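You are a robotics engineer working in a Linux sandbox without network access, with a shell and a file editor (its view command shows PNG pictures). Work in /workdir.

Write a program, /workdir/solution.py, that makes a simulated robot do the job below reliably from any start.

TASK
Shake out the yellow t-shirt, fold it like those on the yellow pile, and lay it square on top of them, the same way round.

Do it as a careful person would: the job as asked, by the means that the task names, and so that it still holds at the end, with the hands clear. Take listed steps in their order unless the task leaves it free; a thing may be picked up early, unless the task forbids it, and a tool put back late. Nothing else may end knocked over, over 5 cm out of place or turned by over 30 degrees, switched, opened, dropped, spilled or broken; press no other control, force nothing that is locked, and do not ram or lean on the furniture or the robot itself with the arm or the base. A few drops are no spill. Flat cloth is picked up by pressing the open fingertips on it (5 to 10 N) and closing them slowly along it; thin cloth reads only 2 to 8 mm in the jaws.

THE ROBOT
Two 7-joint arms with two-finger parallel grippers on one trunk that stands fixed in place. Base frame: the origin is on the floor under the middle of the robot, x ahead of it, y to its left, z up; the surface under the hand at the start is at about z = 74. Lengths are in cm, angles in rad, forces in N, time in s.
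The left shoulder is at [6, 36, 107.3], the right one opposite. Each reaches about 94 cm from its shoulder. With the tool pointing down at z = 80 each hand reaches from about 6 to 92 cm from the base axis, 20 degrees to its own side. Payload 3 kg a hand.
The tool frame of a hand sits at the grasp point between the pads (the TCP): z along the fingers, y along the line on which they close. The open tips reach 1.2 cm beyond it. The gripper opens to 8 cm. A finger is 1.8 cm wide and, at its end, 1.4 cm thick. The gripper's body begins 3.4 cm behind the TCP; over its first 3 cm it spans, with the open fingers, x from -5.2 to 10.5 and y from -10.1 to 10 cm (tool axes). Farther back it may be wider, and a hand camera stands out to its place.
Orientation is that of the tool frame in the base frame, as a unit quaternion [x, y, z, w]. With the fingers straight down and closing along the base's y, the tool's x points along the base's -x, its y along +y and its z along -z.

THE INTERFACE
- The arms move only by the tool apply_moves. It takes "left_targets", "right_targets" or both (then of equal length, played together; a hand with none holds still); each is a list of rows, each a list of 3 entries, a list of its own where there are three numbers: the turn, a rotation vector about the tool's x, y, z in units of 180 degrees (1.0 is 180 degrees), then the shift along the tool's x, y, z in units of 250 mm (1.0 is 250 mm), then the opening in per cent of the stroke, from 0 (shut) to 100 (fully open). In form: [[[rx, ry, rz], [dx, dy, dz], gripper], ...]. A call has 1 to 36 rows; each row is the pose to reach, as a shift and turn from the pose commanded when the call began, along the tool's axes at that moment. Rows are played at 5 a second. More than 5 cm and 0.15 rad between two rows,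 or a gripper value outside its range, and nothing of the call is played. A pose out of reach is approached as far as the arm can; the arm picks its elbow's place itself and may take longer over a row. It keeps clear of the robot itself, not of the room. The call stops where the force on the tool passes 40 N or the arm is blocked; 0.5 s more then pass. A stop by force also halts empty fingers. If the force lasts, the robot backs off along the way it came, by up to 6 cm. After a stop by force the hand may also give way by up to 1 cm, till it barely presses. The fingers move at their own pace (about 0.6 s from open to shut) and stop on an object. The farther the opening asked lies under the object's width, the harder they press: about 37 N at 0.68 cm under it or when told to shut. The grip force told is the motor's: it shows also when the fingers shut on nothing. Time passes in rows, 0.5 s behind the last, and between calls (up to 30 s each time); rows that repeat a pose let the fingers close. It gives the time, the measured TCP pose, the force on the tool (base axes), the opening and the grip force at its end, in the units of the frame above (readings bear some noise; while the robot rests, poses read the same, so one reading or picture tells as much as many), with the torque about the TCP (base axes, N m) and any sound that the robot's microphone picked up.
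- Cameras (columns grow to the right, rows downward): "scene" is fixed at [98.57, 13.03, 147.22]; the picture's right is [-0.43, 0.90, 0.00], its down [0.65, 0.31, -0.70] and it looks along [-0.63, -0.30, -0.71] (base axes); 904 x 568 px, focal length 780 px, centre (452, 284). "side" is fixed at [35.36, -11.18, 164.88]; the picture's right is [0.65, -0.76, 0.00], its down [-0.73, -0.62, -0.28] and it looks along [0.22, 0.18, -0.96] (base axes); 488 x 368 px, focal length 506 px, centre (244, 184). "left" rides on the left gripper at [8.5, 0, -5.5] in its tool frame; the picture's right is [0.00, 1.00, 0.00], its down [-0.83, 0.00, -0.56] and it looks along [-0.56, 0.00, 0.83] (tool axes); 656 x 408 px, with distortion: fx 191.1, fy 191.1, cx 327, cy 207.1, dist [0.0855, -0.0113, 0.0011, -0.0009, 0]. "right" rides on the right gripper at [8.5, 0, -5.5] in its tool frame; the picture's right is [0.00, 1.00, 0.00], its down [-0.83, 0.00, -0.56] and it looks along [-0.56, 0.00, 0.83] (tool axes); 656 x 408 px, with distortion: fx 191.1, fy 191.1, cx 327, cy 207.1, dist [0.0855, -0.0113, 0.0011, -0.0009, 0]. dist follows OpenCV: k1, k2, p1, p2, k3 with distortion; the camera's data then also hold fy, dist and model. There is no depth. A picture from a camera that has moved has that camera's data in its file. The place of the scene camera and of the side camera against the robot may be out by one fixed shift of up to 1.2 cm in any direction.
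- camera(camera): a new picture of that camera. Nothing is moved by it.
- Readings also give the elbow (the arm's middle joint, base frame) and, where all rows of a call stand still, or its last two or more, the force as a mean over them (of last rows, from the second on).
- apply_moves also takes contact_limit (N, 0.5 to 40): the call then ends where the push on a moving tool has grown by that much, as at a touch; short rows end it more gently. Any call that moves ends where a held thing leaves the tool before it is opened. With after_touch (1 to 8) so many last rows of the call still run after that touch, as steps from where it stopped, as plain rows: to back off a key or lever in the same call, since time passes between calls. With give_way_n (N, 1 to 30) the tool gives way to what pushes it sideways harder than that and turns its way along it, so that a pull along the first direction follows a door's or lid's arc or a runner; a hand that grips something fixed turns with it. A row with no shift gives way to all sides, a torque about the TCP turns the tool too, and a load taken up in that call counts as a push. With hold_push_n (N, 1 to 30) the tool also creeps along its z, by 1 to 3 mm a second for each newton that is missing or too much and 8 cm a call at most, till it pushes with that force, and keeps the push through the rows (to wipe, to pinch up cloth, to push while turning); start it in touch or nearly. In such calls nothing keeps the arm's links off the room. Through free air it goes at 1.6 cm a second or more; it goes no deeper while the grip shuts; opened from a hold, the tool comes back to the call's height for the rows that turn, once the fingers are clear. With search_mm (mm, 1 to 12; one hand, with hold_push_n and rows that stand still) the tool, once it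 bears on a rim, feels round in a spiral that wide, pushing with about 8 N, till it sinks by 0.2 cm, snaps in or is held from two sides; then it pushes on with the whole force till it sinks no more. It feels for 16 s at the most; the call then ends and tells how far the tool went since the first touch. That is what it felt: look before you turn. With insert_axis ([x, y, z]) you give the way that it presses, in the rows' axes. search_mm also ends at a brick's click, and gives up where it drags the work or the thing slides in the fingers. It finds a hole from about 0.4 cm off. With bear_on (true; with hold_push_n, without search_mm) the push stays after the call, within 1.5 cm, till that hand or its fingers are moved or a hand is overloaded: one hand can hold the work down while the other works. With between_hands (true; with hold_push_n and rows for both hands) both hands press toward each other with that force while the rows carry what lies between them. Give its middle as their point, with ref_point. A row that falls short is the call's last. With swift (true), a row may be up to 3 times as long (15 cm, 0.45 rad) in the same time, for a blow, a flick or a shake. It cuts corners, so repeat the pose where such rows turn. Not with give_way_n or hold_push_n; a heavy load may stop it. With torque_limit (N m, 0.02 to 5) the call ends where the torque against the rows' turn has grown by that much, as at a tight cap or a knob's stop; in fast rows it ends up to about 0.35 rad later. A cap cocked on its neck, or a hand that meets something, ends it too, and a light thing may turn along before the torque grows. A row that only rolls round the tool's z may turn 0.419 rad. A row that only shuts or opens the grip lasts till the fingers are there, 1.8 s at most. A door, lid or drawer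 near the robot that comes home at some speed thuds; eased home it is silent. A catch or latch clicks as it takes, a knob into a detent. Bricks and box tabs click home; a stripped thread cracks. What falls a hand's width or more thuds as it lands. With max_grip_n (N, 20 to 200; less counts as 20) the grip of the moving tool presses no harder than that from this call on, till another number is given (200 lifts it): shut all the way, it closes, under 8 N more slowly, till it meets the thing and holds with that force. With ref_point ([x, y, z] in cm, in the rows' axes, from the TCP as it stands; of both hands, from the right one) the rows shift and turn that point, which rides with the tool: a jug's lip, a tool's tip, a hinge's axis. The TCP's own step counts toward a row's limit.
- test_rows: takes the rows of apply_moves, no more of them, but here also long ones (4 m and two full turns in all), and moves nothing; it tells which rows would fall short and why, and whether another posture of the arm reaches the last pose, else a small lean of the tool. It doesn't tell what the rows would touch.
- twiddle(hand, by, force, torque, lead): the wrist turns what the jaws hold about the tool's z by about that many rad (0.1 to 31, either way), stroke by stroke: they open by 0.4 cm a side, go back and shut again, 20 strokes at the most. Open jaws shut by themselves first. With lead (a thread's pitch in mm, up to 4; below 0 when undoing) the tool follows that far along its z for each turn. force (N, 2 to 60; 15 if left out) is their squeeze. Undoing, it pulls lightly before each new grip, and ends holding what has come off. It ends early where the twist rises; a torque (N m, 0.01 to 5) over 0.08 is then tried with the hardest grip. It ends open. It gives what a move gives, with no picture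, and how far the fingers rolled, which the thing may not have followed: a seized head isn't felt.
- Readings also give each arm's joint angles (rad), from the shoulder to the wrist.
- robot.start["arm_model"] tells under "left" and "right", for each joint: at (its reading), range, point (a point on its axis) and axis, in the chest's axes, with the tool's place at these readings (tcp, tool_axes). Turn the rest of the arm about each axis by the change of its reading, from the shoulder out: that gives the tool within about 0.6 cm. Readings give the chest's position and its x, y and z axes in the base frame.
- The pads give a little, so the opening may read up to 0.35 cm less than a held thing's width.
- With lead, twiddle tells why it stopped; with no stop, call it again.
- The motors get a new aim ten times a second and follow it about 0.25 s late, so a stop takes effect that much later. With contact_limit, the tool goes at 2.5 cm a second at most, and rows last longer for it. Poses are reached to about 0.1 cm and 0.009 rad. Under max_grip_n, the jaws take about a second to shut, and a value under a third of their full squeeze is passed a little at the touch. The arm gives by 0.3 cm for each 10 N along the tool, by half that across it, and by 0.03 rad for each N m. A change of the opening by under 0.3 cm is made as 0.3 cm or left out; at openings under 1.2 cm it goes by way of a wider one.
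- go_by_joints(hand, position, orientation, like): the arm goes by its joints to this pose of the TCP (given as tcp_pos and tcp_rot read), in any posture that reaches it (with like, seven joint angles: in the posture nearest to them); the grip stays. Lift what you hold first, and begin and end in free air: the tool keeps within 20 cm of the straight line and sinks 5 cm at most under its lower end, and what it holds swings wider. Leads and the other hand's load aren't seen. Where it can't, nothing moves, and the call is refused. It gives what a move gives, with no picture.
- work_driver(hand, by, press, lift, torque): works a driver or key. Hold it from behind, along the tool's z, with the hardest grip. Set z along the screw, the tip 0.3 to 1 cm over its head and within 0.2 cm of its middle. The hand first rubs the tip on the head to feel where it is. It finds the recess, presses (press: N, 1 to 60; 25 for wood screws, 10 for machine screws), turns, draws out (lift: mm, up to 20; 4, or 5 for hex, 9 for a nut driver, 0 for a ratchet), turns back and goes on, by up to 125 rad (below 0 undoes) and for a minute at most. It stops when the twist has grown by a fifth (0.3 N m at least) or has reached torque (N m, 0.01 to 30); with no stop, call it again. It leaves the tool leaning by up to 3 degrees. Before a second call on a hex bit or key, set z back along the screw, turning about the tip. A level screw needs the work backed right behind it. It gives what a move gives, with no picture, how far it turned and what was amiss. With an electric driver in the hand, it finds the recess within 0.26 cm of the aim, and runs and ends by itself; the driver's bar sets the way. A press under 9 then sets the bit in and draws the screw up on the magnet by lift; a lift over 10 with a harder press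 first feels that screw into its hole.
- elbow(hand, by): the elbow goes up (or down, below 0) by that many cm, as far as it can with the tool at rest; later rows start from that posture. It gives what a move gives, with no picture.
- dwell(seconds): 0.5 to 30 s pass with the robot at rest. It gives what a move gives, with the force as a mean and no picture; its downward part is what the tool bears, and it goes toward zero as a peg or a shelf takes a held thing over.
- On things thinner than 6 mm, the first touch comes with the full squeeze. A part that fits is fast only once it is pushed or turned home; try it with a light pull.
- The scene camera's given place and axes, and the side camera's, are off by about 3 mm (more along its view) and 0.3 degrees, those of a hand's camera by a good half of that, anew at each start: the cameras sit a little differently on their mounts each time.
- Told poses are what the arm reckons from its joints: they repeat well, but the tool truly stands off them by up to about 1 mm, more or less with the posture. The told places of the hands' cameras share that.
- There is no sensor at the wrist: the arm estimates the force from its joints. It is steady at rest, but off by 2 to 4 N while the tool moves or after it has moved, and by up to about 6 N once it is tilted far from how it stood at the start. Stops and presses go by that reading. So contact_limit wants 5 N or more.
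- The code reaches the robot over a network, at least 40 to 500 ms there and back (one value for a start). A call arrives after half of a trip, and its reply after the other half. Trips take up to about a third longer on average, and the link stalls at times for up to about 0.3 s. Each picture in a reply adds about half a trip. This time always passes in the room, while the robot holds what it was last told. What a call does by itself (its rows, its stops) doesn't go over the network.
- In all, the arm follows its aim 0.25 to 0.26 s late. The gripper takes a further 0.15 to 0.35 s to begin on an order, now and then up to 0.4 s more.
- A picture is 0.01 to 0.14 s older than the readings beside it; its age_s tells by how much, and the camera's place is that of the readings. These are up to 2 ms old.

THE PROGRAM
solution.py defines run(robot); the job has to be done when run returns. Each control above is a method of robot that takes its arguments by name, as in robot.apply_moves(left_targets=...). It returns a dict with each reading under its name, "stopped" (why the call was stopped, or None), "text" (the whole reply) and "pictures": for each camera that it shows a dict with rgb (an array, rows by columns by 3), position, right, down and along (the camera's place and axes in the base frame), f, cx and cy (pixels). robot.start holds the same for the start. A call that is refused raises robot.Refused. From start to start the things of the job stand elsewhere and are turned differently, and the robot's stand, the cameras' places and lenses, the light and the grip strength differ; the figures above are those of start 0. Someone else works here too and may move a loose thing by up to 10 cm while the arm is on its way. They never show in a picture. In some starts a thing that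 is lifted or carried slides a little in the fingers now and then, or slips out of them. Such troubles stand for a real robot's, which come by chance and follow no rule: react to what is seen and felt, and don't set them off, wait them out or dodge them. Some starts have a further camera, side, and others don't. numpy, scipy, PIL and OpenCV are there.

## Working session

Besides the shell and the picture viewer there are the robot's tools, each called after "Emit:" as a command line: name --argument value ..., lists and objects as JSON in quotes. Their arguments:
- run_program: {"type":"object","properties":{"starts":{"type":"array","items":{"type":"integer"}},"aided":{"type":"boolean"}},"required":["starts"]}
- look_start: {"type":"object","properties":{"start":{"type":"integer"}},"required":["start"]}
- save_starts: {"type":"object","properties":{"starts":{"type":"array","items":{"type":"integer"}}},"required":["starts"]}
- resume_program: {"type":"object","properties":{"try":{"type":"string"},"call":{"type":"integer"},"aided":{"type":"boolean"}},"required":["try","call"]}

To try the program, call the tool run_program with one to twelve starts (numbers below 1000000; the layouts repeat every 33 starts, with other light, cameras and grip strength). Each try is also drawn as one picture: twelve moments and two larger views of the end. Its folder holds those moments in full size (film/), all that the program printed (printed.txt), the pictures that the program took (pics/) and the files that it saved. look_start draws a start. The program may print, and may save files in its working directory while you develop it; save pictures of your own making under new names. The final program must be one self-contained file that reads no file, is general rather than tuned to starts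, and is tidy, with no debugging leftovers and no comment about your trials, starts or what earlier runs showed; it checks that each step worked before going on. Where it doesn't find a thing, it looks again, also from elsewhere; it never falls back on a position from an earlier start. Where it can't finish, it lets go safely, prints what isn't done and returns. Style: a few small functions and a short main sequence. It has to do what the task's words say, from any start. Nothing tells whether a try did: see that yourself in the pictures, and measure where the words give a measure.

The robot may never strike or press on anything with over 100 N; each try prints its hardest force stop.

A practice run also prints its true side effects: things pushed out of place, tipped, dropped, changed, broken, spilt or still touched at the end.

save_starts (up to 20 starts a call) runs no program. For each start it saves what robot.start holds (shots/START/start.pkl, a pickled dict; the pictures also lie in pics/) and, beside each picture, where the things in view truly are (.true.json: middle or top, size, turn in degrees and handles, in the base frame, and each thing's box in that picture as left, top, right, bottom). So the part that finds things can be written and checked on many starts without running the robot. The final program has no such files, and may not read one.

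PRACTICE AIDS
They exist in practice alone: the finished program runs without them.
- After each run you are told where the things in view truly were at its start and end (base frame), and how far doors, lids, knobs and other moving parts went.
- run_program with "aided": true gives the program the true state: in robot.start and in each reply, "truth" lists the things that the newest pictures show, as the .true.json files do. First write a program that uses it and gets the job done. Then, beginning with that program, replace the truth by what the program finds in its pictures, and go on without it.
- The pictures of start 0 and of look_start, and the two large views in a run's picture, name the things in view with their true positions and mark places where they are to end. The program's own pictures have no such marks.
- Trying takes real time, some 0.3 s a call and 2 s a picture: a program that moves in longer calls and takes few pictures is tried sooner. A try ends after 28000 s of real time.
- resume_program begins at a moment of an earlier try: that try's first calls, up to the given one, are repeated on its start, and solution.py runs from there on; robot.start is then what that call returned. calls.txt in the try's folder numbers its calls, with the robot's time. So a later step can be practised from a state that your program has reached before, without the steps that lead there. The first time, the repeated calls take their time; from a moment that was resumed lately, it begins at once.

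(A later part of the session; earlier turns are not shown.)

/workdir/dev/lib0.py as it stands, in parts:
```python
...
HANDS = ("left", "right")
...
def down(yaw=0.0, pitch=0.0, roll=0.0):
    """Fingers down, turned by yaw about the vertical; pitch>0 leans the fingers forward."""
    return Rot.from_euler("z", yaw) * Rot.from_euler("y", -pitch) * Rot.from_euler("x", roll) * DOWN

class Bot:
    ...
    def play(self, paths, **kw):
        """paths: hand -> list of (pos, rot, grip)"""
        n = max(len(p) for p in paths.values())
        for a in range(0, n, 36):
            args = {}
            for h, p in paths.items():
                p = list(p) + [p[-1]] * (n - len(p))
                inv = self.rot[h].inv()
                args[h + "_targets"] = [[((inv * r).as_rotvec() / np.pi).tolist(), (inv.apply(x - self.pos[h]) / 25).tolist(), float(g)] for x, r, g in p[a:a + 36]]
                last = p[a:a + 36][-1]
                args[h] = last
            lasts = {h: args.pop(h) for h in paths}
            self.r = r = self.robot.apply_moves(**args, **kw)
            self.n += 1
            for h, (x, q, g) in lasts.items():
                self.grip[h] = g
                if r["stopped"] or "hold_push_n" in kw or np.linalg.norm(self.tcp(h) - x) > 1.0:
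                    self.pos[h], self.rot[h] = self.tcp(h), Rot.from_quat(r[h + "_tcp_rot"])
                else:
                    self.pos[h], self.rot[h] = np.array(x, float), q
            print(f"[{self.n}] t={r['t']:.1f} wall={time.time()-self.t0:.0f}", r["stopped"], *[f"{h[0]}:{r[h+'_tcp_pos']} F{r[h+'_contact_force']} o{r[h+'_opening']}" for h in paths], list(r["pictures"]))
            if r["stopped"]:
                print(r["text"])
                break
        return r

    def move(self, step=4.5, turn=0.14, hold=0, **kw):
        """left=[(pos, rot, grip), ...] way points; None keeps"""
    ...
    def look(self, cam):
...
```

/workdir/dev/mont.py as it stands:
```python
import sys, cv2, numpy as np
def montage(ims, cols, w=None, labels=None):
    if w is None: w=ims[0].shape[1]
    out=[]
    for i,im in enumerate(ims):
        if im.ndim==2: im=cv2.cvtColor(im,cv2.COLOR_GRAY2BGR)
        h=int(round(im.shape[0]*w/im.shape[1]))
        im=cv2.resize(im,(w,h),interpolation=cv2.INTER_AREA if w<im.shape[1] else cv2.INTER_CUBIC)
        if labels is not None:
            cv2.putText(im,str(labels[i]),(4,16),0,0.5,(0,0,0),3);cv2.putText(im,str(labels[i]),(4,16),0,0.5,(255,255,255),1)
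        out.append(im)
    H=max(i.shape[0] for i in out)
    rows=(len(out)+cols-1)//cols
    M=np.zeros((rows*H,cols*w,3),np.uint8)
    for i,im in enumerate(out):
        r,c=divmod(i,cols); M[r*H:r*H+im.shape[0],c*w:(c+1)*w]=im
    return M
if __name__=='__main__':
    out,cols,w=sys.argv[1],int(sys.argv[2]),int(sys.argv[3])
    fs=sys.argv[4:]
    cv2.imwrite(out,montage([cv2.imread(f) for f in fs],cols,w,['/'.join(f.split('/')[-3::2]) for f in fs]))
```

View /workdir/runs/004_start0/film.png

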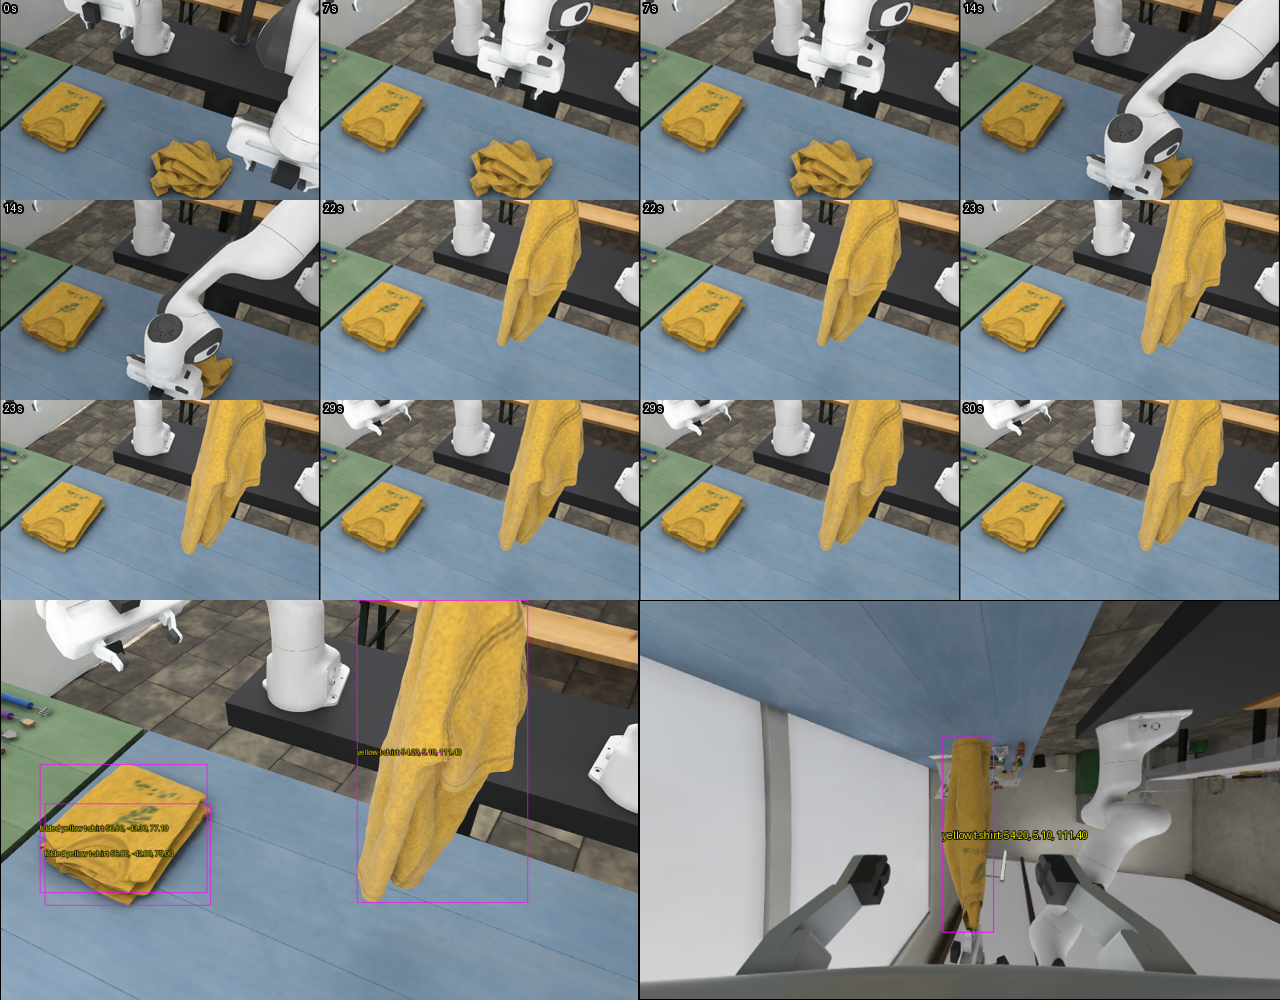

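```bash
cd /workdir; cat runs/004_start0/calls.txt | cut -c1-200; grep '^\[' runs/004_start0/printed.txt | cut -c1-150; python3 dev/mont.py viz/a.png 3 656 runs/004_start0/pics/{002_left,003_right,006_left,008_left,014_scene,015_side,016_left,019_right}.png
```

```text
1 3.0 s apply_moves
2 3.5 s camera
3 4.2 s camera
4 7.5 s apply_moves
5 8.0 s camera
6 11.6 s apply_moves
7 12.2 s camera
8 14.4 s apply_moves
9 17.6 s apply_moves
10 22.1 s apply_moves
11 22.6 s camera
12 23.4 s camera
13 24.2 s camera
14 28.6 s apply_moves
15 29.0 s camera
[1] t=3.0 wall=2 None l:[61.94, 2.62, 91.97] F[-1.5, -1.1, 1.8] o7.99 r:[62.01, -42.97, 92.1] F[1.1, -0.6, 1.7] o7.99 []
[2] look left wall=3
[3] look right wall=4
[4] t=7.5 wall=6 None l:[50.06, 0.0, 99.94] F[0.2, 0.8, 1.2] o7.99 r:[55.02, -45.04, 114.96] F[0.3, -0.8, 2.4] o7.99 []
[5] look left wall=8
[6] t=11.6 wall=14 None l:[67.28, -0.68, 77.01] F[1.4, 0.7, 2.3] o4.75 []
[7] look left wall=17
[8] t=14.4 wall=29 stopped in row 5 (left hand): the force on the tool changed by as much as was asked; the commanded pose now lies on the row's line,
[9] t=17.6 wall=46 None l:[67.25, -0.63, 75.66] F[0.8, -0.6, 3.1] o0.22 []
[10] t=22.1 wall=71 None l:[54.79, 4.79, 139.14] F[-0.2, 0.2, -0.3] o0.22 []
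[11] look scene wall=76
[12] look side wall=79
[13] look left wall=83
[14] t=28.6 wall=98 None r:[44.95, -40.06, 104.95] F[0.0, -1.4, 1.6] o7.99 []
[15] look right wall=102
```

View /workdir/viz/a.png

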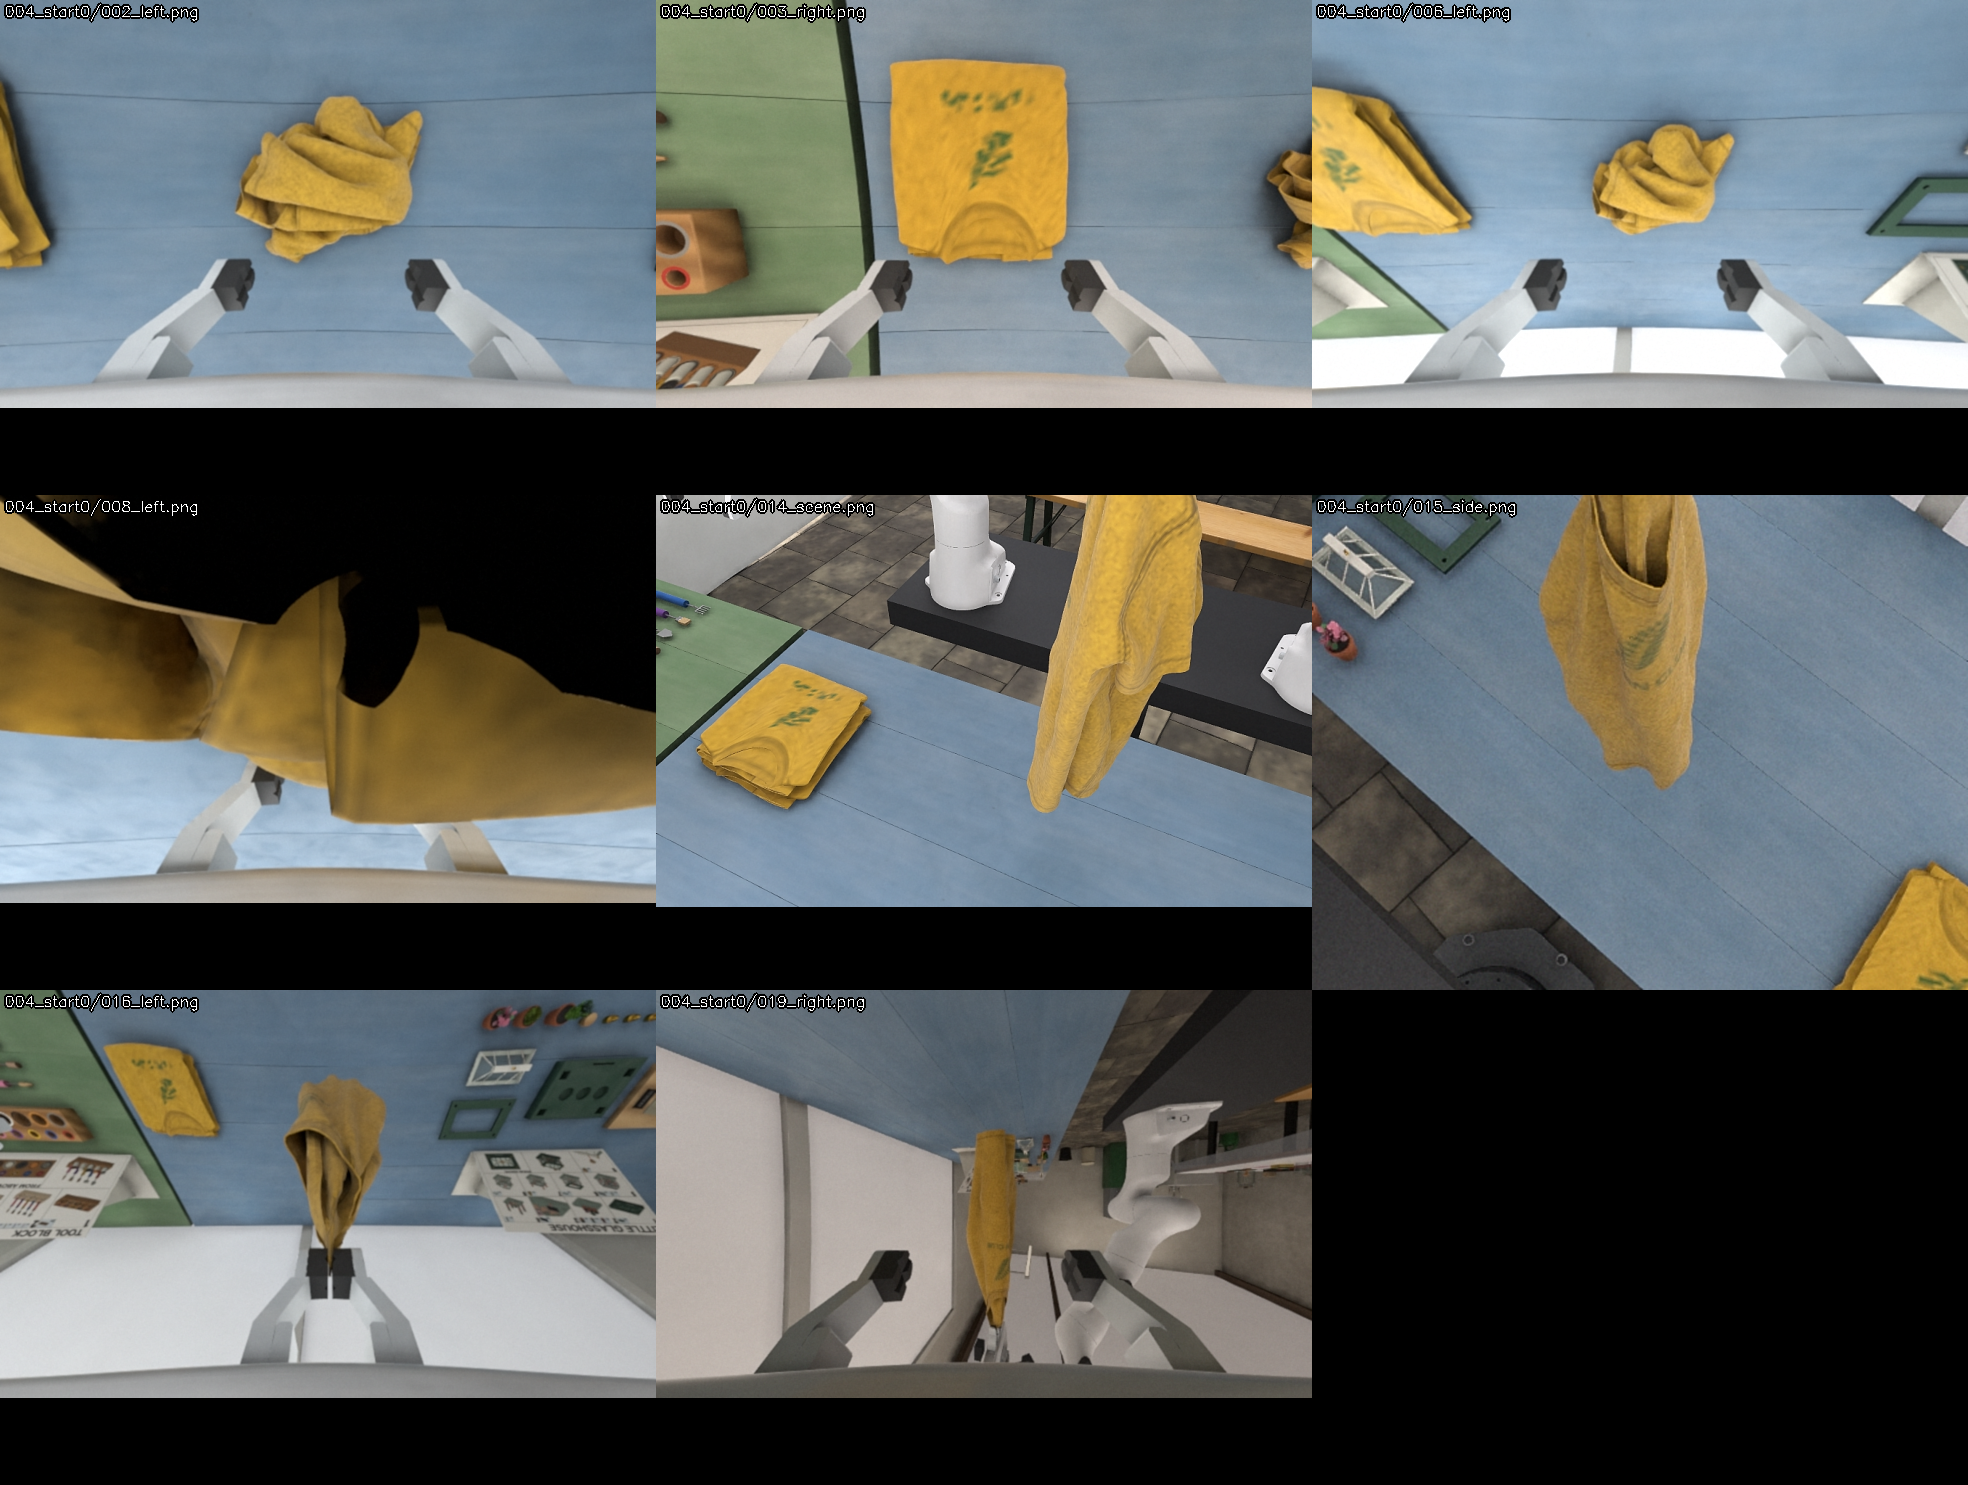

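```bash
cd /workdir; which gcc cc g++ clang tcc; python3 -c "import numba" ; cat > dev/vis.py <<'EOF'
import json, cv2, numpy as np
def load(path):
    d=json.load(open(path.replace('.png','.json')))
    for k in ('position','right','down','along','dist'):
        if k in d: d[k]=np.array(d[k],float)
    d['rgb']=cv2.imread(path)[...,::-1].copy()
    return d
def project(p,P):
    q=P-p['position']
    z=q@p['along']; zz=np.maximum(z,1e-3)
    x=(q@p['right'])/zz; y=(q@p['down'])/zz
    r2=x*x+y*y
    ok=(z>1)&(r2<4.0)
    if 'dist' in p:
        k1,k2,p1,p2,k3=p['dist']
        s=1+k1*r2+k2*r2**2+k3*r2**3
        x,y=x*s+2*p1*x*y+p2*(r2+2*x*x), y*s+p1*(r2+2*y*y)+2*p2*x*y
    return np.where(ok,p['f']*x+p['cx'],-99),np.where(ok,p.get('fy',p['f'])*y+p['cy'],-99)
def top(p,z=74.3,x0=10,x1=130,y0=-70,y1=90,res=0.2,grid=True):
    xs=np.arange(x1,x0,-res); ys=np.arange(y1,y0,-res)
    X,Y=np.meshgrid(xs,ys,indexing='ij')
    u,v=project(p,np.dstack([X,Y,np.full_like(X,z)]))
    im=cv2.remap(p['rgb'],u.astype(np.float32),v.astype(np.float32),cv2.INTER_CUBIC)[...,::-1].copy()
    if grid:
        for x in range(int(np.ceil(x0/10))*10,int(x1),10):
            r=int((x1-x)/res); cv2.putText(im,str(x),(0,r+4),0,0.4,(255,255,255),1)
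            for y in range(int(np.ceil(y0/10))*10,int(y1),10):
                cv2.drawMarker(im,(int((y1-y)/res),r),(255,255,255),cv2.MARKER_CROSS,5,1)
        for y in range(int(np.ceil(y0/10))*10,int(y1),10):
            cv2.putText(im,str(y),(int((y1-y)/res)-8,im.shape[0]-4),0,0.4,(255,255,255),1)
    return im
EOF
python3 - <<'EOF'
import sys; sys.path.insert(0,'dev')
from vis import *; from mont import montage
ims=[top(load(f),z=74,x0=0) for f in ['runs/004_start0/pics/016_left.png','runs/004_start0/pics/006_left.png','shots/0/pics/000_scene.png','shots/17/pics/000_left.png']]
cv2.imwrite('viz/a.png',montage(ims,2))
EOF
```

```text
which: no gcc in (/usr/local/sbin:/usr/local/bin:/usr/sbin:/usr/bin:/sbin:/bin)
which: no cc in (/usr/local/sbin:/usr/local/bin:/usr/sbin:/usr/bin:/sbin:/bin)
which: no g++ in (/usr/local/sbin:/usr/local/bin:/usr/sbin:/usr/bin:/sbin:/bin)
which: no clang in (/usr/local/sbin:/usr/local/bin:/usr/sbin:/usr/bin:/sbin:/bin)
which: no tcc in (/usr/local/sbin:/usr/local/bin:/usr/sbin:/usr/bin:/sbin:/bin)
Traceback (most recent call last):
  File "<string>", line 1, in <module>
    import numba
ModuleNotFoundError: No module named 'numba'
```

View /workdir/viz/a.png

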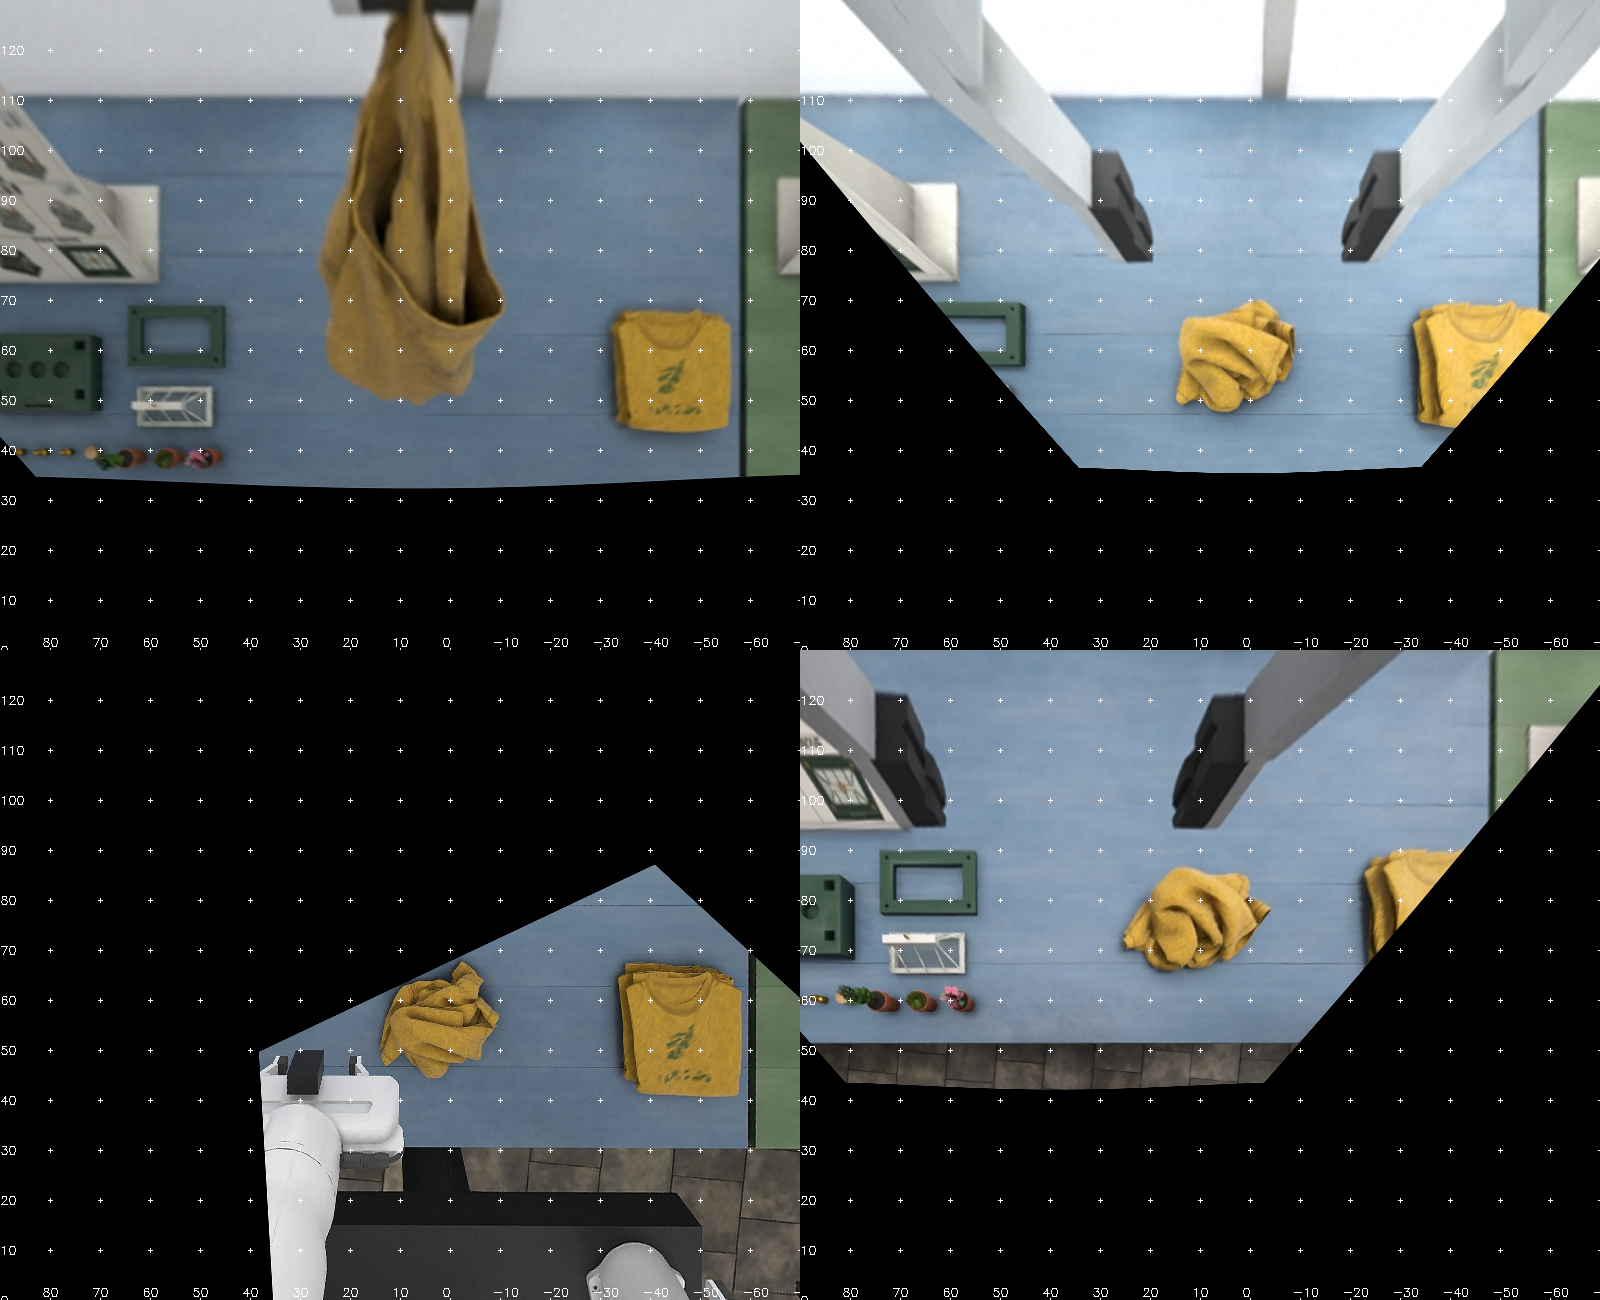

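```bash
cd /workdir; cat > dev/lib1.py <<'EOF'

SHOULDER = {"left": np.array([6, 36, 107.3]), "right": np.array([6, -36, 107.3])}
ZT = 74.0
def P(x, y, z): return np.array([x, y, z], float)

def stretch_of(h, pos, rot):
    z = rot.apply([0, 0, 1.0])
    d = np.asarray(pos, float) - 20.7 * z - SHOULDER[h]
    al = d @ z
    return np.hypot(al, np.linalg.norm(d - al * z) - 8.8)

def lean(h, pos, yaw=0.0, limit=69.0):
    """least lean away from the shoulder that reaches pos"""
    d = np.asarray(pos, float) - SHOULDER[h]
    ax = np.array([d[1], -d[0], 0]) / np.hypot(d[0], d[1])
    for t in np.arange(0, 1.5, 0.03):
        r = Rot.from_rotvec(ax * t) * down(yaw)
        if stretch_of(h, pos, r) < limit:
            break
    return r

def truth(r, name="yellow t-shirt"):
    return [t for t in r["truth"] if t["name"] == name][0]

def cam_pose(pos, yaw=0.0, pitch=-0.45):
    r = down(yaw, pitch)
    return np.asarray(pos, float) - r.apply([8.5, 0, -5.5]), r

def pinch(b, spots, width=55, z=None):
    """spots: hand -> (xy, rot)"""
    z = ZT if z is None else z
    b.move(**{h: [(P(*xy, z + 9), r, width), (P(*xy, z + 1.8),)] for h, (xy, r) in spots.items()})
    b.move(**{h: [(None, None, g) for g in [width] * 4 + list(np.linspace(width, 0, 7)[1:]) + [0, 0]] for h in spots}, hold_push_n=7)
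EOF
cat > dev/e2.py <<'EOF'
def run(robot):
    b = Bot(robot)
    s = truth(robot.start)
    pile = truth(robot.start, "folded yellow t-shirt")["centre"]
    x0, yc = pile[0] - 25, pile[1] + 47
    xl = x0 + 20
    neck = np.array(s["neck"][:2])
    b.move(right=(P(45, yc - 40, 112),))
    pinch(b, {"left": (neck, down())})
    a = P(xl, yc - 22, 130)
    b.move(left=[(P(*neck, 100),), (a, lean("left", a)), (P(xl, yc - 22, 124),)], hold=2)
    b.move(left=[(P(xl, yc - 10, 108), down()), (P(xl, yc + 28, 80),)], right=cam_pose([xl - 3, yc - 20, 112]))
    b.look("right"); s = truth(b.last_look)
    hem = np.array(s["own_corners"][:2])[:, :2]
    i = np.argmin(hem[:, 0])
    pinch(b, {"right": (hem[i], down())})
    # triangle lay down
    L = lambda x, z, w: dict(left=(P(x, yc + w / 2, z), lean("left", P(x, yc + w / 2, z))), right=(P(x, yc - w / 2, z), lean("right", P(x, yc - w / 2, z))))
    def way(*pts):
        ws = [L(*p) for p in pts]
        return {h: [w[h] for w in ws] for h in HANDS}
    b.move(**way((xl, 100, 48), (x0 + 48, 118, 49)), hold=2)
    b.look("side")
    b.move(**way((x0 + 48, 108, 49), (x0 + 10, 78, 49)))
    b.move(left=[(None, None, 60), (None, None, 60), (None, None, 60), (b.pos["left"] + [0, 0, 10],), cam_pose([x0 + 22, yc + 8, 122])])
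    b.look("left"); s = truth(b.last_look)
    h2 = np.array(s["own_corners"][1 - i][:2])
    pinch(b, {"left": (h2, down())})
    b.move(left=(P(*h2, 95),), right=(b.pos["right"] + [5, 0, 17],))
    b.move(**way((x0 + 30, 130, 33)), hold=2)
    b.look("side"); b.look("scene")
    b.move(**way(*[(x0 + 30, z, 34) for z in (140, 140, 128, 128, 140, 140, 128, 128)]), swift=True, step=13)
    b.look("side"); b.look("scene")
    b.move(**way((x0 + 54, 126, 34), (x0 + 54, 120, 34), (x0 + 6, 77, 34)))
    b.move(left=[(None, None, 60), (None, None, 60), (None, None, 60), (b.pos["left"] + [0, 0, 10],), cam_pose([x0 + 25, yc + 8, 122])],
           right=[(None, None, 60), (None, None, 60), (None, None, 60), (b.pos["right"] + [0, 0, 10],), (P(40, yc - 40, 112),)])
    b.look("left"); b.look("side")
EOF
sed -i 's/                print(r\["text"\])/                pass/' dev/lib0.py
cat dev/lib0.py dev/lib1.py dev/e2.py > solution.py
```

```text
(no output)
```

Emit:
run_program --starts '[0,6,11,28]' --aided true

```text
start 0: the program ran to its end; ended at 71 s after 26 calls; force stops 2, the hardest at 40 N; side effects: none; picture: runs/005_start0/film.png
truly, at the start (base frame, cm): yellow t-shirt middle [57.6, 2.6, 77.0], its own corners (two of the hem, then the upper outer ends) [[50.0, 5.3, 74.2], [56.3, -0.1, 74.5], [55.8, -5.8, 74.1], [52.8, 11.9, 74.1]], the middle of its top edge [67.3, -0.6, 74.9], 18% lying open; folded yellow t-shirt middle [56.0, -43.3, 77.1], turned -89.0 degrees; folded yellow t-shirt middle [56.8, -42.8, 75.0], turned -91.0 degrees; eaves frame middle [63.0, 54.0, 74.5], turned -90.0 degrees; potted nerve plant middle [39.0, 46.5, 77.3], turned -90.0 degrees; glasshouse roof middle [49.0, 54.0, 77.3], turned -90.0 degrees
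truly, at the end (base frame, cm): yellow t-shirt middle [54.7, 21.1, 75.8], its own corners (two of the hem, then the upper outer ends) [[44.1, 25.6, 74.2], [45.6, 15.0, 74.1], [71.9, 24.5, 75.2], [61.3, 27.5, 74.1]], the middle of its top edge [71.1, 24.6, 74.2], 25% lying open; folded yellow t-shirt middle [56.0, -43.3, 77.1], turned -89.0 degrees; folded yellow t-shirt middle [56.8, -42.8, 75.0], turned -91.0 degrees
, 94.86] F[-0.2, 0.2, 1.9] o0.41 r:[45.95, -20.78, 94.99] F[0.9, -1.5, -0.7] o0.0 []
[17] t=52.4 wall=182 None l:[61.1, 20.28, 129.82] F[1.1, 0.6, 0.3] o0.41 r:[60.91, -12.75, 130.01] F[1.3, -0.6, 0.4] o0.0 []
   truth {'centre': [61.3, 21.3, 109.3], 'corners': [[54.9, 17.0, 118.3], [65.7, 14.9, 94.1], [67.9, 26.6, 96.4], [49.2, 25.7, 94.5]], 'top_z': 130.7, 'own_corners': [[55.1, 20.2, 114.4], [63.1, 14.3, 119.7], [67.0, 25.1, 94.1], [50.3, 25.0, 93.7]], 'lies_open': 0.1, 'neck': [60.7, 24.6, 90.9]}
[18] look side wall=187
   truth {'centre': [61.2, 21.3, 109.3], 'corners': [[48.8, 24.0, 94.5], [54.9, 16.9, 118.4], [66.8, 15.9, 96.0], [66.7, 27.3, 96.3]], 'top_z': 130.7, 'own_corners': [[55.1, 19.8, 114.4], [63.2, 14.2, 119.7], [66.0, 25.8, 94.0], [49.9, 23.5, 93.7]], 'lies_open': 0.1, 'neck': [60.2, 24.5, 91.0]}
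[19] look scene wall=192
[20] t=57.3 wall=212 None l:[61.12, 20.71, 127.78] F[0.4, 0.0, 0.2] o0.41 r:[60.89, -13.29, 128.01] F[3.1, -1.5, -0.2] o0.0 []
   truth {'centre': [61.3, 22.3, 107.3], 'corners': [[49.4, 26.2, 92.5], [54.9, 17.7, 116.3], [66.6, 17.2, 93.7], [67.3, 28.5, 94.6]], 'top_z': 128.7, 'own_corners': [[55.1, 20.9, 112.3], [63.1, 15.1, 117.4], [66.5, 27.1, 92.2], [50.6, 25.7, 91.6]], 'lies_open': 0.1, 'neck': [60.8, 26.5, 89.0]}
[21] look side wall=215
   truth {'centre': [61.2, 22.1, 107.3], 'corners': [[49.1, 25.7, 92.5], [54.9, 17.6, 116.3], [66.6, 16.8, 93.8], [67.0, 28.2, 94.4]], 'top_z': 128.7, 'own_corners': [[55.1, 20.7, 112.4], [63.1, 15.0, 117.4], [66.2, 26.7, 92.1], [50.3, 25.2, 91.7]], 'lies_open': 0.1, 'neck': [60.4, 25.8, 88.9]}
[22] look scene wall=221
[23] t=64.6 wall=258 None l:[36.94, 20.72, 76.92] F[2.6, 1.2, 3.3] o0.41 r:[37.04, -13.3, 76.95] F[2.9, -2.4, 1.6] o0.0 []
[24] t=69.5 wall=278 None l:[61.31, 11.7, 113.13] F[0.0, 1.7, 1.6] o4.77 r:[39.94, -36.25, 111.91] F[2.1, -1.5, 1.1] o4.77 []
   truth {'centre': [54.7, 21.1, 75.8], 'corners': [[34.3, 21.5, 74.2], [36.5, 14.1, 75.6], [71.6, 14.2, 76.5], [72.7, 26.4, 74.3]], 'top_z': 79.9, 'own_corners': [[44.1, 25.6, 74.2], [45.6, 15.0, 74.1], [71.9, 24.5, 75.2], [61.3, 27.5, 74.1]], 'lies_open': 0.25, 'neck': [71.1, 24.6, 74.2]}
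[25] look left wall=280
   truth {'centre': [54.7, 21.1, 75.8], 'corners': [[34.3, 21.5, 74.2], [36.5, 14.1, 75.6], [71.6, 14.2, 76.5], [72.7, 26.4, 74.3]], 'top_z': 79.9, 'own_corners': [[44.1, 25.6, 74.2], [45.6, 15.0, 74.1], [71.9, 24.5, 75.2], [61.3, 27.5, 74.1]], 'lies_open': 0.25, 'neck': [71.1, 24.6, 74.2]}
[26] look side wall=281

start 6: the program ran to its end; ended at 67 s after 26 calls; force stops 0; side effects: none; picture: runs/005_start6/film.png
truly, at the start (base frame, cm): yellow t-shirt middle [61.0, 6.8, 77.0], its own corners (two of the hem, then the upper outer ends) [[54.4, 11.4, 74.2], [58.9, 4.5, 74.5], [56.9, -0.8, 74.1], [58.8, 17.1, 74.1]], the middle of its top edge [69.4, 1.1, 74.9], 18% lying open; folded yellow t-shirt middle [51.0, -38.3, 77.1], turned -89.0 degrees; folded yellow t-shirt middle [51.8, -37.8, 75.0], turned -91.0 degrees; potted nerve plant middle [34.0, 51.5, 77.3], turned -90.0 degrees; glasshouse roof middle [44.0, 59.0, 77.3], turned -90.0 degrees; eaves frame middle [58.0, 59.0, 74.5], turned -90.0 degrees
truly, at the end (base frame, cm): yellow t-shirt middle [54.3, 33.9, 75.8], its own corners (two of the hem, then the upper outer ends) [[66.7, 31.5, 74.1], [65.6, 30.2, 74.1], [54.0, 40.1, 76.2], [56.0, 39.1, 77.6]], the middle of its top edge [30.8, 31.5, 76.5], 30% lying open; folded yellow t-shirt middle [51.0, -38.3, 77.1], turned -89.0 degrees; folded yellow t-shirt middle [51.8, -37.8, 75.0], turned -91.0 degrees
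all=216 None l:[66.67, 31.18, 94.75] F[0.1, 0.5, 0.1] o0.0 r:[40.97, -15.87, 95.02] F[-0.4, 1.0, -1.0] o0.0 []
[17] t=50.2 wall=218 None l:[55.85, 25.16, 129.65] F[-0.7, -0.7, -0.9] o0.0 r:[56.02, -7.76, 130.0] F[0.2, 1.0, -0.3] o0.0 []
   truth {'centre': [54.3, 33.9, 75.8], 'corners': [[30.8, 31.5, 76.5], [67.6, 23.2, 74.2], [71.5, 35.7, 76.6], [32.9, 35.6, 75.0]], 'top_z': 80.3, 'own_corners': [[66.7, 31.5, 74.1], [65.6, 30.2, 74.1], [54.0, 40.1, 76.2], [56.0, 39.1, 77.6]], 'lies_open': 0.3, 'neck': [30.8, 31.5, 76.5]}
[18] look side wall=220
   truth {'centre': [54.3, 33.9, 75.8], 'corners': [[30.8, 31.5, 76.5], [67.6, 23.2, 74.2], [71.5, 35.7, 76.6], [32.9, 35.6, 75.0]], 'top_z': 80.3, 'own_corners': [[66.7, 31.5, 74.1], [65.6, 30.2, 74.1], [54.0, 40.1, 76.2], [56.0, 39.1, 77.6]], 'lies_open': 0.3, 'neck': [30.8, 31.5, 76.5]}
[19] look scene wall=221
[20] t=53.5 wall=224 None l:[55.9, 25.66, 127.67] F[-0.5, 0.0, -0.3] o0.0 r:[56.0, -8.35, 128.09] F[0.6, 3.0, 1.4] o0.0 []
   truth {'centre': [54.3, 33.9, 75.8], 'corners': [[30.8, 31.5, 76.5], [67.6, 23.2, 74.2], [71.5, 35.7, 76.6], [32.9, 35.6, 75.0]], 'top_z': 80.3, 'own_corners': [[66.7, 31.5, 74.1], [65.6, 30.2, 74.1], [54.0, 40.1, 76.2], [56.0, 39.1, 77.6]], 'lies_open': 0.3, 'neck': [30.8, 31.5, 76.5]}
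[21] look side wall=224
   truth {'centre': [54.3, 33.9, 75.8], 'corners': [[30.8, 31.5, 76.5], [67.6, 23.2, 74.2], [71.5, 35.7, 76.6], [32.9, 35.6, 75.0]], 'top_z': 80.3, 'own_corners': [[66.7, 31.5, 74.1], [65.6, 30.2, 74.1], [54.0, 40.1, 76.2], [56.0, 39.1, 77.6]], 'lies_open': 0.3, 'neck': [30.8, 31.5, 76.5]}
[22] look scene wall=226
[23] t=59.2 wall=230 None l:[31.95, 25.62, 76.65] F[0.7, 0.0, -0.4] o0.0 r:[31.97, -8.34, 77.01] F[0.8, 1.2, 0.2] o0.0 []
[24] t=66.9 wall=236 None l:[56.21, 16.63, 113.03] F[-1.3, 3.0, -0.2] o4.84 r:[40.0, -31.24, 112.01] F[0.5, 0.6, 0.0] o4.8 []
   truth {'centre': [54.3, 33.9, 75.8], 'corners': [[30.8, 31.5, 76.5], [67.6, 23.2, 74.2], [71.5, 35.7, 76.6], [32.9, 35.6, 75.0]], 'top_z': 80.3, 'own_corners': [[66.7, 31.5, 74.1], [65.6, 30.2, 74.1], [54.0, 40.1, 76.2], [56.0, 39.1, 77.6]], 'lies_open': 0.3, 'neck': [30.8, 31.5, 76.5]}
[25] look left wall=237
   truth {'centre': [54.3, 33.9, 75.8], 'corners': [[30.8, 31.5, 76.5], [67.6, 23.2, 74.2], [71.5, 35.7, 76.6], [32.9, 35.6, 75.0]], 'top_z': 80.3, 'own_corners': [[66.7, 31.5, 74.1], [65.6, 30.2, 74.1], [54.0, 40.1, 76.2], [56.0, 39.1, 77.6]], 'lies_open': 0.3, 'neck': [30.8, 31.5, 76.5]}
[26] look side wall=238

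start 11: the program ran to its end; ended at 69 s after 26 calls; force stops 0; side effects: none; picture: runs/005_start11/film.png
truly, at the start (base frame, cm): yellow t-shirt middle [57.2, 0.5, 77.0], its own corners (two of the hem, then the upper outer ends) [[49.7, 3.4, 74.2], [55.8, -2.2, 74.5], [55.2, -7.8, 74.1], [52.6, 10.0, 74.1]], the middle of its top edge [66.8, -2.9, 74.9], 18% lying open; folded yellow t-shirt middle [46.0, -38.3, 77.1], turned -89.0 degrees; folded yellow t-shirt middle [46.8, -37.8, 75.0], turned -91.0 degrees; potted nerve plant middle [29.0, 51.5, 77.3], turned -90.0 degrees
truly, at the end (base frame, cm): yellow t-shirt middle [51.5, 25.4, 75.8], its own corners (two of the hem, then the upper outer ends) [[26.3, 24.5, 75.3], [30.0, 26.5, 76.9], [69.4, 18.7, 74.6], [58.1, 18.8, 74.1]], the middle of its top edge [67.1, 33.3, 74.2], 31% lying open; potted nerve plant middle [29.0, 51.5, 77.3], turned -90.0 degrees; folded yellow t-shirt middle [46.0, -38.3, 77.1], turned -89.0 degrees; folded yellow t-shirt middle [46.8, -37.8, 75.0], turned -91.0 degrees; potted moss middle [29.0, 59.0, 76.5], turned -90.0 degrees; glasshouse roof middle [39.0, 59.0, 77.3], turned -90.0 degrees; eaves frame middle [53.0, 59.0, 74.5], turned -90.0 degrees
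4.75] F[0.0, -0.2, 0.4] o0.29 r:[36.04, -15.7, 95.07] F[-0.3, -0.2, -0.7] o0.0 []
[17] t=52.5 wall=249 None l:[50.99, 25.5, 129.72] F[-0.2, 0.0, -0.5] o0.29 r:[50.98, -7.73, 130.07] F[0.2, 0.0, 1.5] o0.0 []
   truth {'centre': [52.7, 25.1, 103.5], 'corners': [[44.7, 29.5, 128.0], [47.1, 15.6, 90.3], [62.6, 24.1, 87.9], [50.6, 34.5, 91.3]], 'top_z': 129.8, 'own_corners': [[50.5, 25.4, 128.1], [51.9, 25.5, 126.5], [56.3, 18.6, 87.9], [47.6, 16.6, 89.3]], 'lies_open': 0.11, 'neck': [51.6, 32.5, 80.4]}
[18] look side wall=250
   truth {'centre': [53.3, 24.6, 103.5], 'corners': [[44.5, 29.2, 127.7], [49.5, 13.5, 91.8], [63.6, 24.0, 88.2], [52.8, 33.3, 81.9]], 'top_z': 129.8, 'own_corners': [[50.5, 25.4, 128.1], [51.9, 25.5, 126.5], [59.1, 18.4, 88.1], [50.1, 14.4, 89.9]], 'lies_open': 0.12, 'neck': [51.7, 31.4, 80.3]}
[19] look scene wall=254
[20] t=56.1 wall=268 None l:[50.98, 26.0, 127.74] F[0.7, 0.1, -1.4] o0.29 r:[50.95, -8.16, 128.05] F[-0.2, -0.5, 0.7] o0.0 []
   truth {'centre': [52.7, 25.7, 101.3], 'corners': [[44.8, 29.9, 125.9], [49.1, 16.7, 88.7], [62.5, 25.6, 85.8], [51.1, 34.2, 79.9]], 'top_z': 127.8, 'own_corners': [[50.5, 25.9, 126.1], [51.9, 26.0, 124.4], [57.3, 20.7, 85.5], [49.5, 17.9, 87.0]], 'lies_open': 0.11, 'neck': [50.7, 32.1, 78.2]}
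[21] look side wall=269
   truth {'centre': [52.8, 25.8, 101.3], 'corners': [[44.7, 29.9, 125.9], [49.2, 16.9, 88.6], [62.6, 25.5, 85.8], [51.5, 34.3, 79.9]], 'top_z': 127.8, 'own_corners': [[50.5, 25.9, 126.1], [51.9, 26.0, 124.4], [57.1, 20.8, 85.6], [49.6, 18.1, 86.9]], 'lies_open': 0.11, 'neck': [50.9, 32.2, 78.2]}
[22] look scene wall=271
[23] t=61.6 wall=296 None l:[26.85, 25.81, 76.74] F[1.0, 0.4, -0.1] o0.29 r:[26.93, -8.25, 77.09] F[1.5, -0.4, 0.2] o0.0 []
[24] t=68.5 wall=321 None l:[29.16, 25.02, 89.15] F[1.0, 0.4, -0.5] o4.82 r:[28.4, -10.65, 89.92] F[0.0, -0.9, 1.2] o4.83 []
   truth {'centre': [51.5, 25.4, 75.8], 'corners': [[24.4, 29.8, 75.1], [26.4, 22.5, 74.5], [69.0, 17.7, 74.2], [70.2, 34.2, 75.4]], 'top_z': 79.4, 'own_corners': [[26.3, 24.5, 75.3], [30.0, 26.5, 76.9], [69.4, 18.7, 74.6], [58.1, 18.8, 74.1]], 'lies_open': 0.31, 'neck': [67.1, 33.3, 74.2]}
[25] look left wall=323
   truth {'centre': [51.5, 25.4, 75.8], 'corners': [[24.4, 29.8, 75.1], [26.4, 22.5, 74.5], [69.0, 17.7, 74.2], [70.2, 34.2, 75.4]], 'top_z': 79.4, 'own_corners': [[26.3, 24.5, 75.3], [30.0, 26.5, 76.9], [69.4, 18.7, 74.6], [58.1, 18.8, 74.1]], 'lies_open': 0.31, 'neck': [67.1, 33.3, 74.2]}
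[26] look side wall=324

start 28: the program ran to its end; ended at 75 s after 26 calls; force stops 1, the hardest at 40 N; side effects: none; picture: runs/005_start28/film.png
truly, at the start (base frame, cm): yellow t-shirt middle [59.3, 0.5, 77.0], its own corners (two of the hem, then the upper outer ends) [[51.5, 2.4, 74.2], [58.2, -2.4, 74.5], [58.2, -8.1, 74.1], [53.7, 9.3, 74.1]], the middle of its top edge [69.3, -1.9, 74.9], 18% lying open; folded yellow t-shirt middle [51.0, -38.3, 77.1], turned -89.0 degrees; folded yellow t-shirt middle [51.8, -37.8, 75.0], turned -91.0 degrees
truly, at the end (base frame, cm): yellow t-shirt middle [41.8, 26.4, 76.0], its own corners (two of the hem, then the upper outer ends) [[58.8, 29.8, 75.1], [55.5, 26.0, 74.8], [43.6, 31.8, 74.1], [53.4, 26.2, 74.1]], the middle of its top edge [39.4, 20.4, 74.3], 26% lying open; folded yellow t-shirt middle [51.0, -38.3, 77.1], turned -89.0 degrees; folded yellow t-shirt middle [51.8, -37.8, 75.0], turned -91.0 degrees
 r:[40.97, -15.86, 95.02] F[-0.7, -0.6, -0.6] o0.0 []
[17] t=55.8 wall=280 None l:[56.04, 25.29, 129.68] F[0.5, -0.4, -0.1] o0.78 r:[55.86, -7.7, 129.99] F[-1.0, -1.6, -0.6] o0.0 []
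   truth {'centre': [56.3, 25.5, 117.1], 'corners': [[45.6, 21.7, 114.1], [58.0, 16.5, 103.4], [64.9, 30.8, 111.0], [47.9, 30.3, 117.6]], 'top_z': 130.4, 'own_corners': [[64.0, 26.5, 101.6], [60.3, 26.3, 105.2], [56.8, 31.7, 112.4], [56.6, 26.9, 104.0]], 'lies_open': 0.12, 'neck': [46.4, 21.1, 112.7]}
[18] look side wall=281
   truth {'centre': [56.3, 25.3, 117.1], 'corners': [[45.4, 21.4, 114.3], [57.8, 16.2, 103.5], [65.0, 30.4, 110.9], [47.8, 30.1, 117.6]], 'top_z': 130.4, 'own_corners': [[64.2, 25.9, 101.6], [60.5, 25.8, 105.1], [56.8, 31.5, 112.3], [56.7, 26.5, 104.0]], 'lies_open': 0.12, 'neck': [46.1, 20.8, 112.8]}
[19] look scene wall=284
[20] t=59.7 wall=302 None l:[56.03, 25.8, 127.66] F[0.8, -0.4, 0.6] o0.78 r:[55.93, -8.19, 127.97] F[-1.1, -0.3, 0.2] o0.0 []
   truth {'centre': [56.4, 26.0, 114.9], 'corners': [[45.9, 22.5, 111.9], [58.1, 17.2, 101.1], [64.7, 30.8, 108.6], [48.4, 31.0, 115.4]], 'top_z': 128.4, 'own_corners': [[63.9, 26.0, 99.4], [60.4, 26.5, 103.0], [56.9, 32.3, 110.3], [56.6, 26.7, 101.6]], 'lies_open': 0.12, 'neck': [46.7, 21.9, 110.4]}
[21] look side wall=304
   truth {'centre': [56.3, 25.9, 114.9], 'corners': [[45.9, 22.6, 111.8], [58.1, 17.0, 101.2], [64.7, 30.6, 108.5], [48.5, 31.0, 115.4]], 'top_z': 128.4, 'own_corners': [[63.8, 25.7, 99.4], [60.3, 26.3, 103.0], [56.8, 32.2, 110.3], [56.6, 26.5, 101.6]], 'lies_open': 0.12, 'neck': [46.7, 22.0, 110.3]}
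[22] look scene wall=307
[23] t=65.9 wall=339 None l:[31.98, 25.63, 76.86] F[3.5, -0.9, 5.1] o0.78 r:[31.92, -8.45, 76.99] F[0.8, -0.1, 1.2] o0.0 []
[24] t=74.4 wall=377 None l:[56.28, 16.74, 112.97] F[0.6, -0.8, 0.1] o4.78 r:[40.04, -31.18, 112.04] F[0.0, -0.1, 0.7] o4.76 []
   truth {'centre': [41.8, 26.4, 76.0], 'corners': [[28.6, 21.4, 76.3], [56.2, 16.1, 74.9], [60.9, 30.3, 74.8], [33.4, 32.6, 75.1]], 'top_z': 80.6, 'own_corners': [[58.8, 29.8, 75.1], [55.5, 26.0, 74.8], [43.6, 31.8, 74.1], [53.4, 26.2, 74.1]], 'lies_open': 0.26, 'neck': [39.4, 20.4, 74.3]}
[25] look left wall=379
   truth {'centre': [41.8, 26.4, 76.0], 'corners': [[28.6, 21.4, 76.3], [56.2, 16.1, 74.9], [60.9, 30.3, 74.8], [33.4, 32.6, 75.1]], 'top_z': 80.6, 'own_corners': [[58.8, 29.8, 75.1], [55.5, 26.0, 74.8], [43.6, 31.8, 74.1], [53.4, 26.2, 74.1]], 'lies_open': 0.26, 'neck': [39.4, 20.4, 74.3]}
[26] look side wall=380
```

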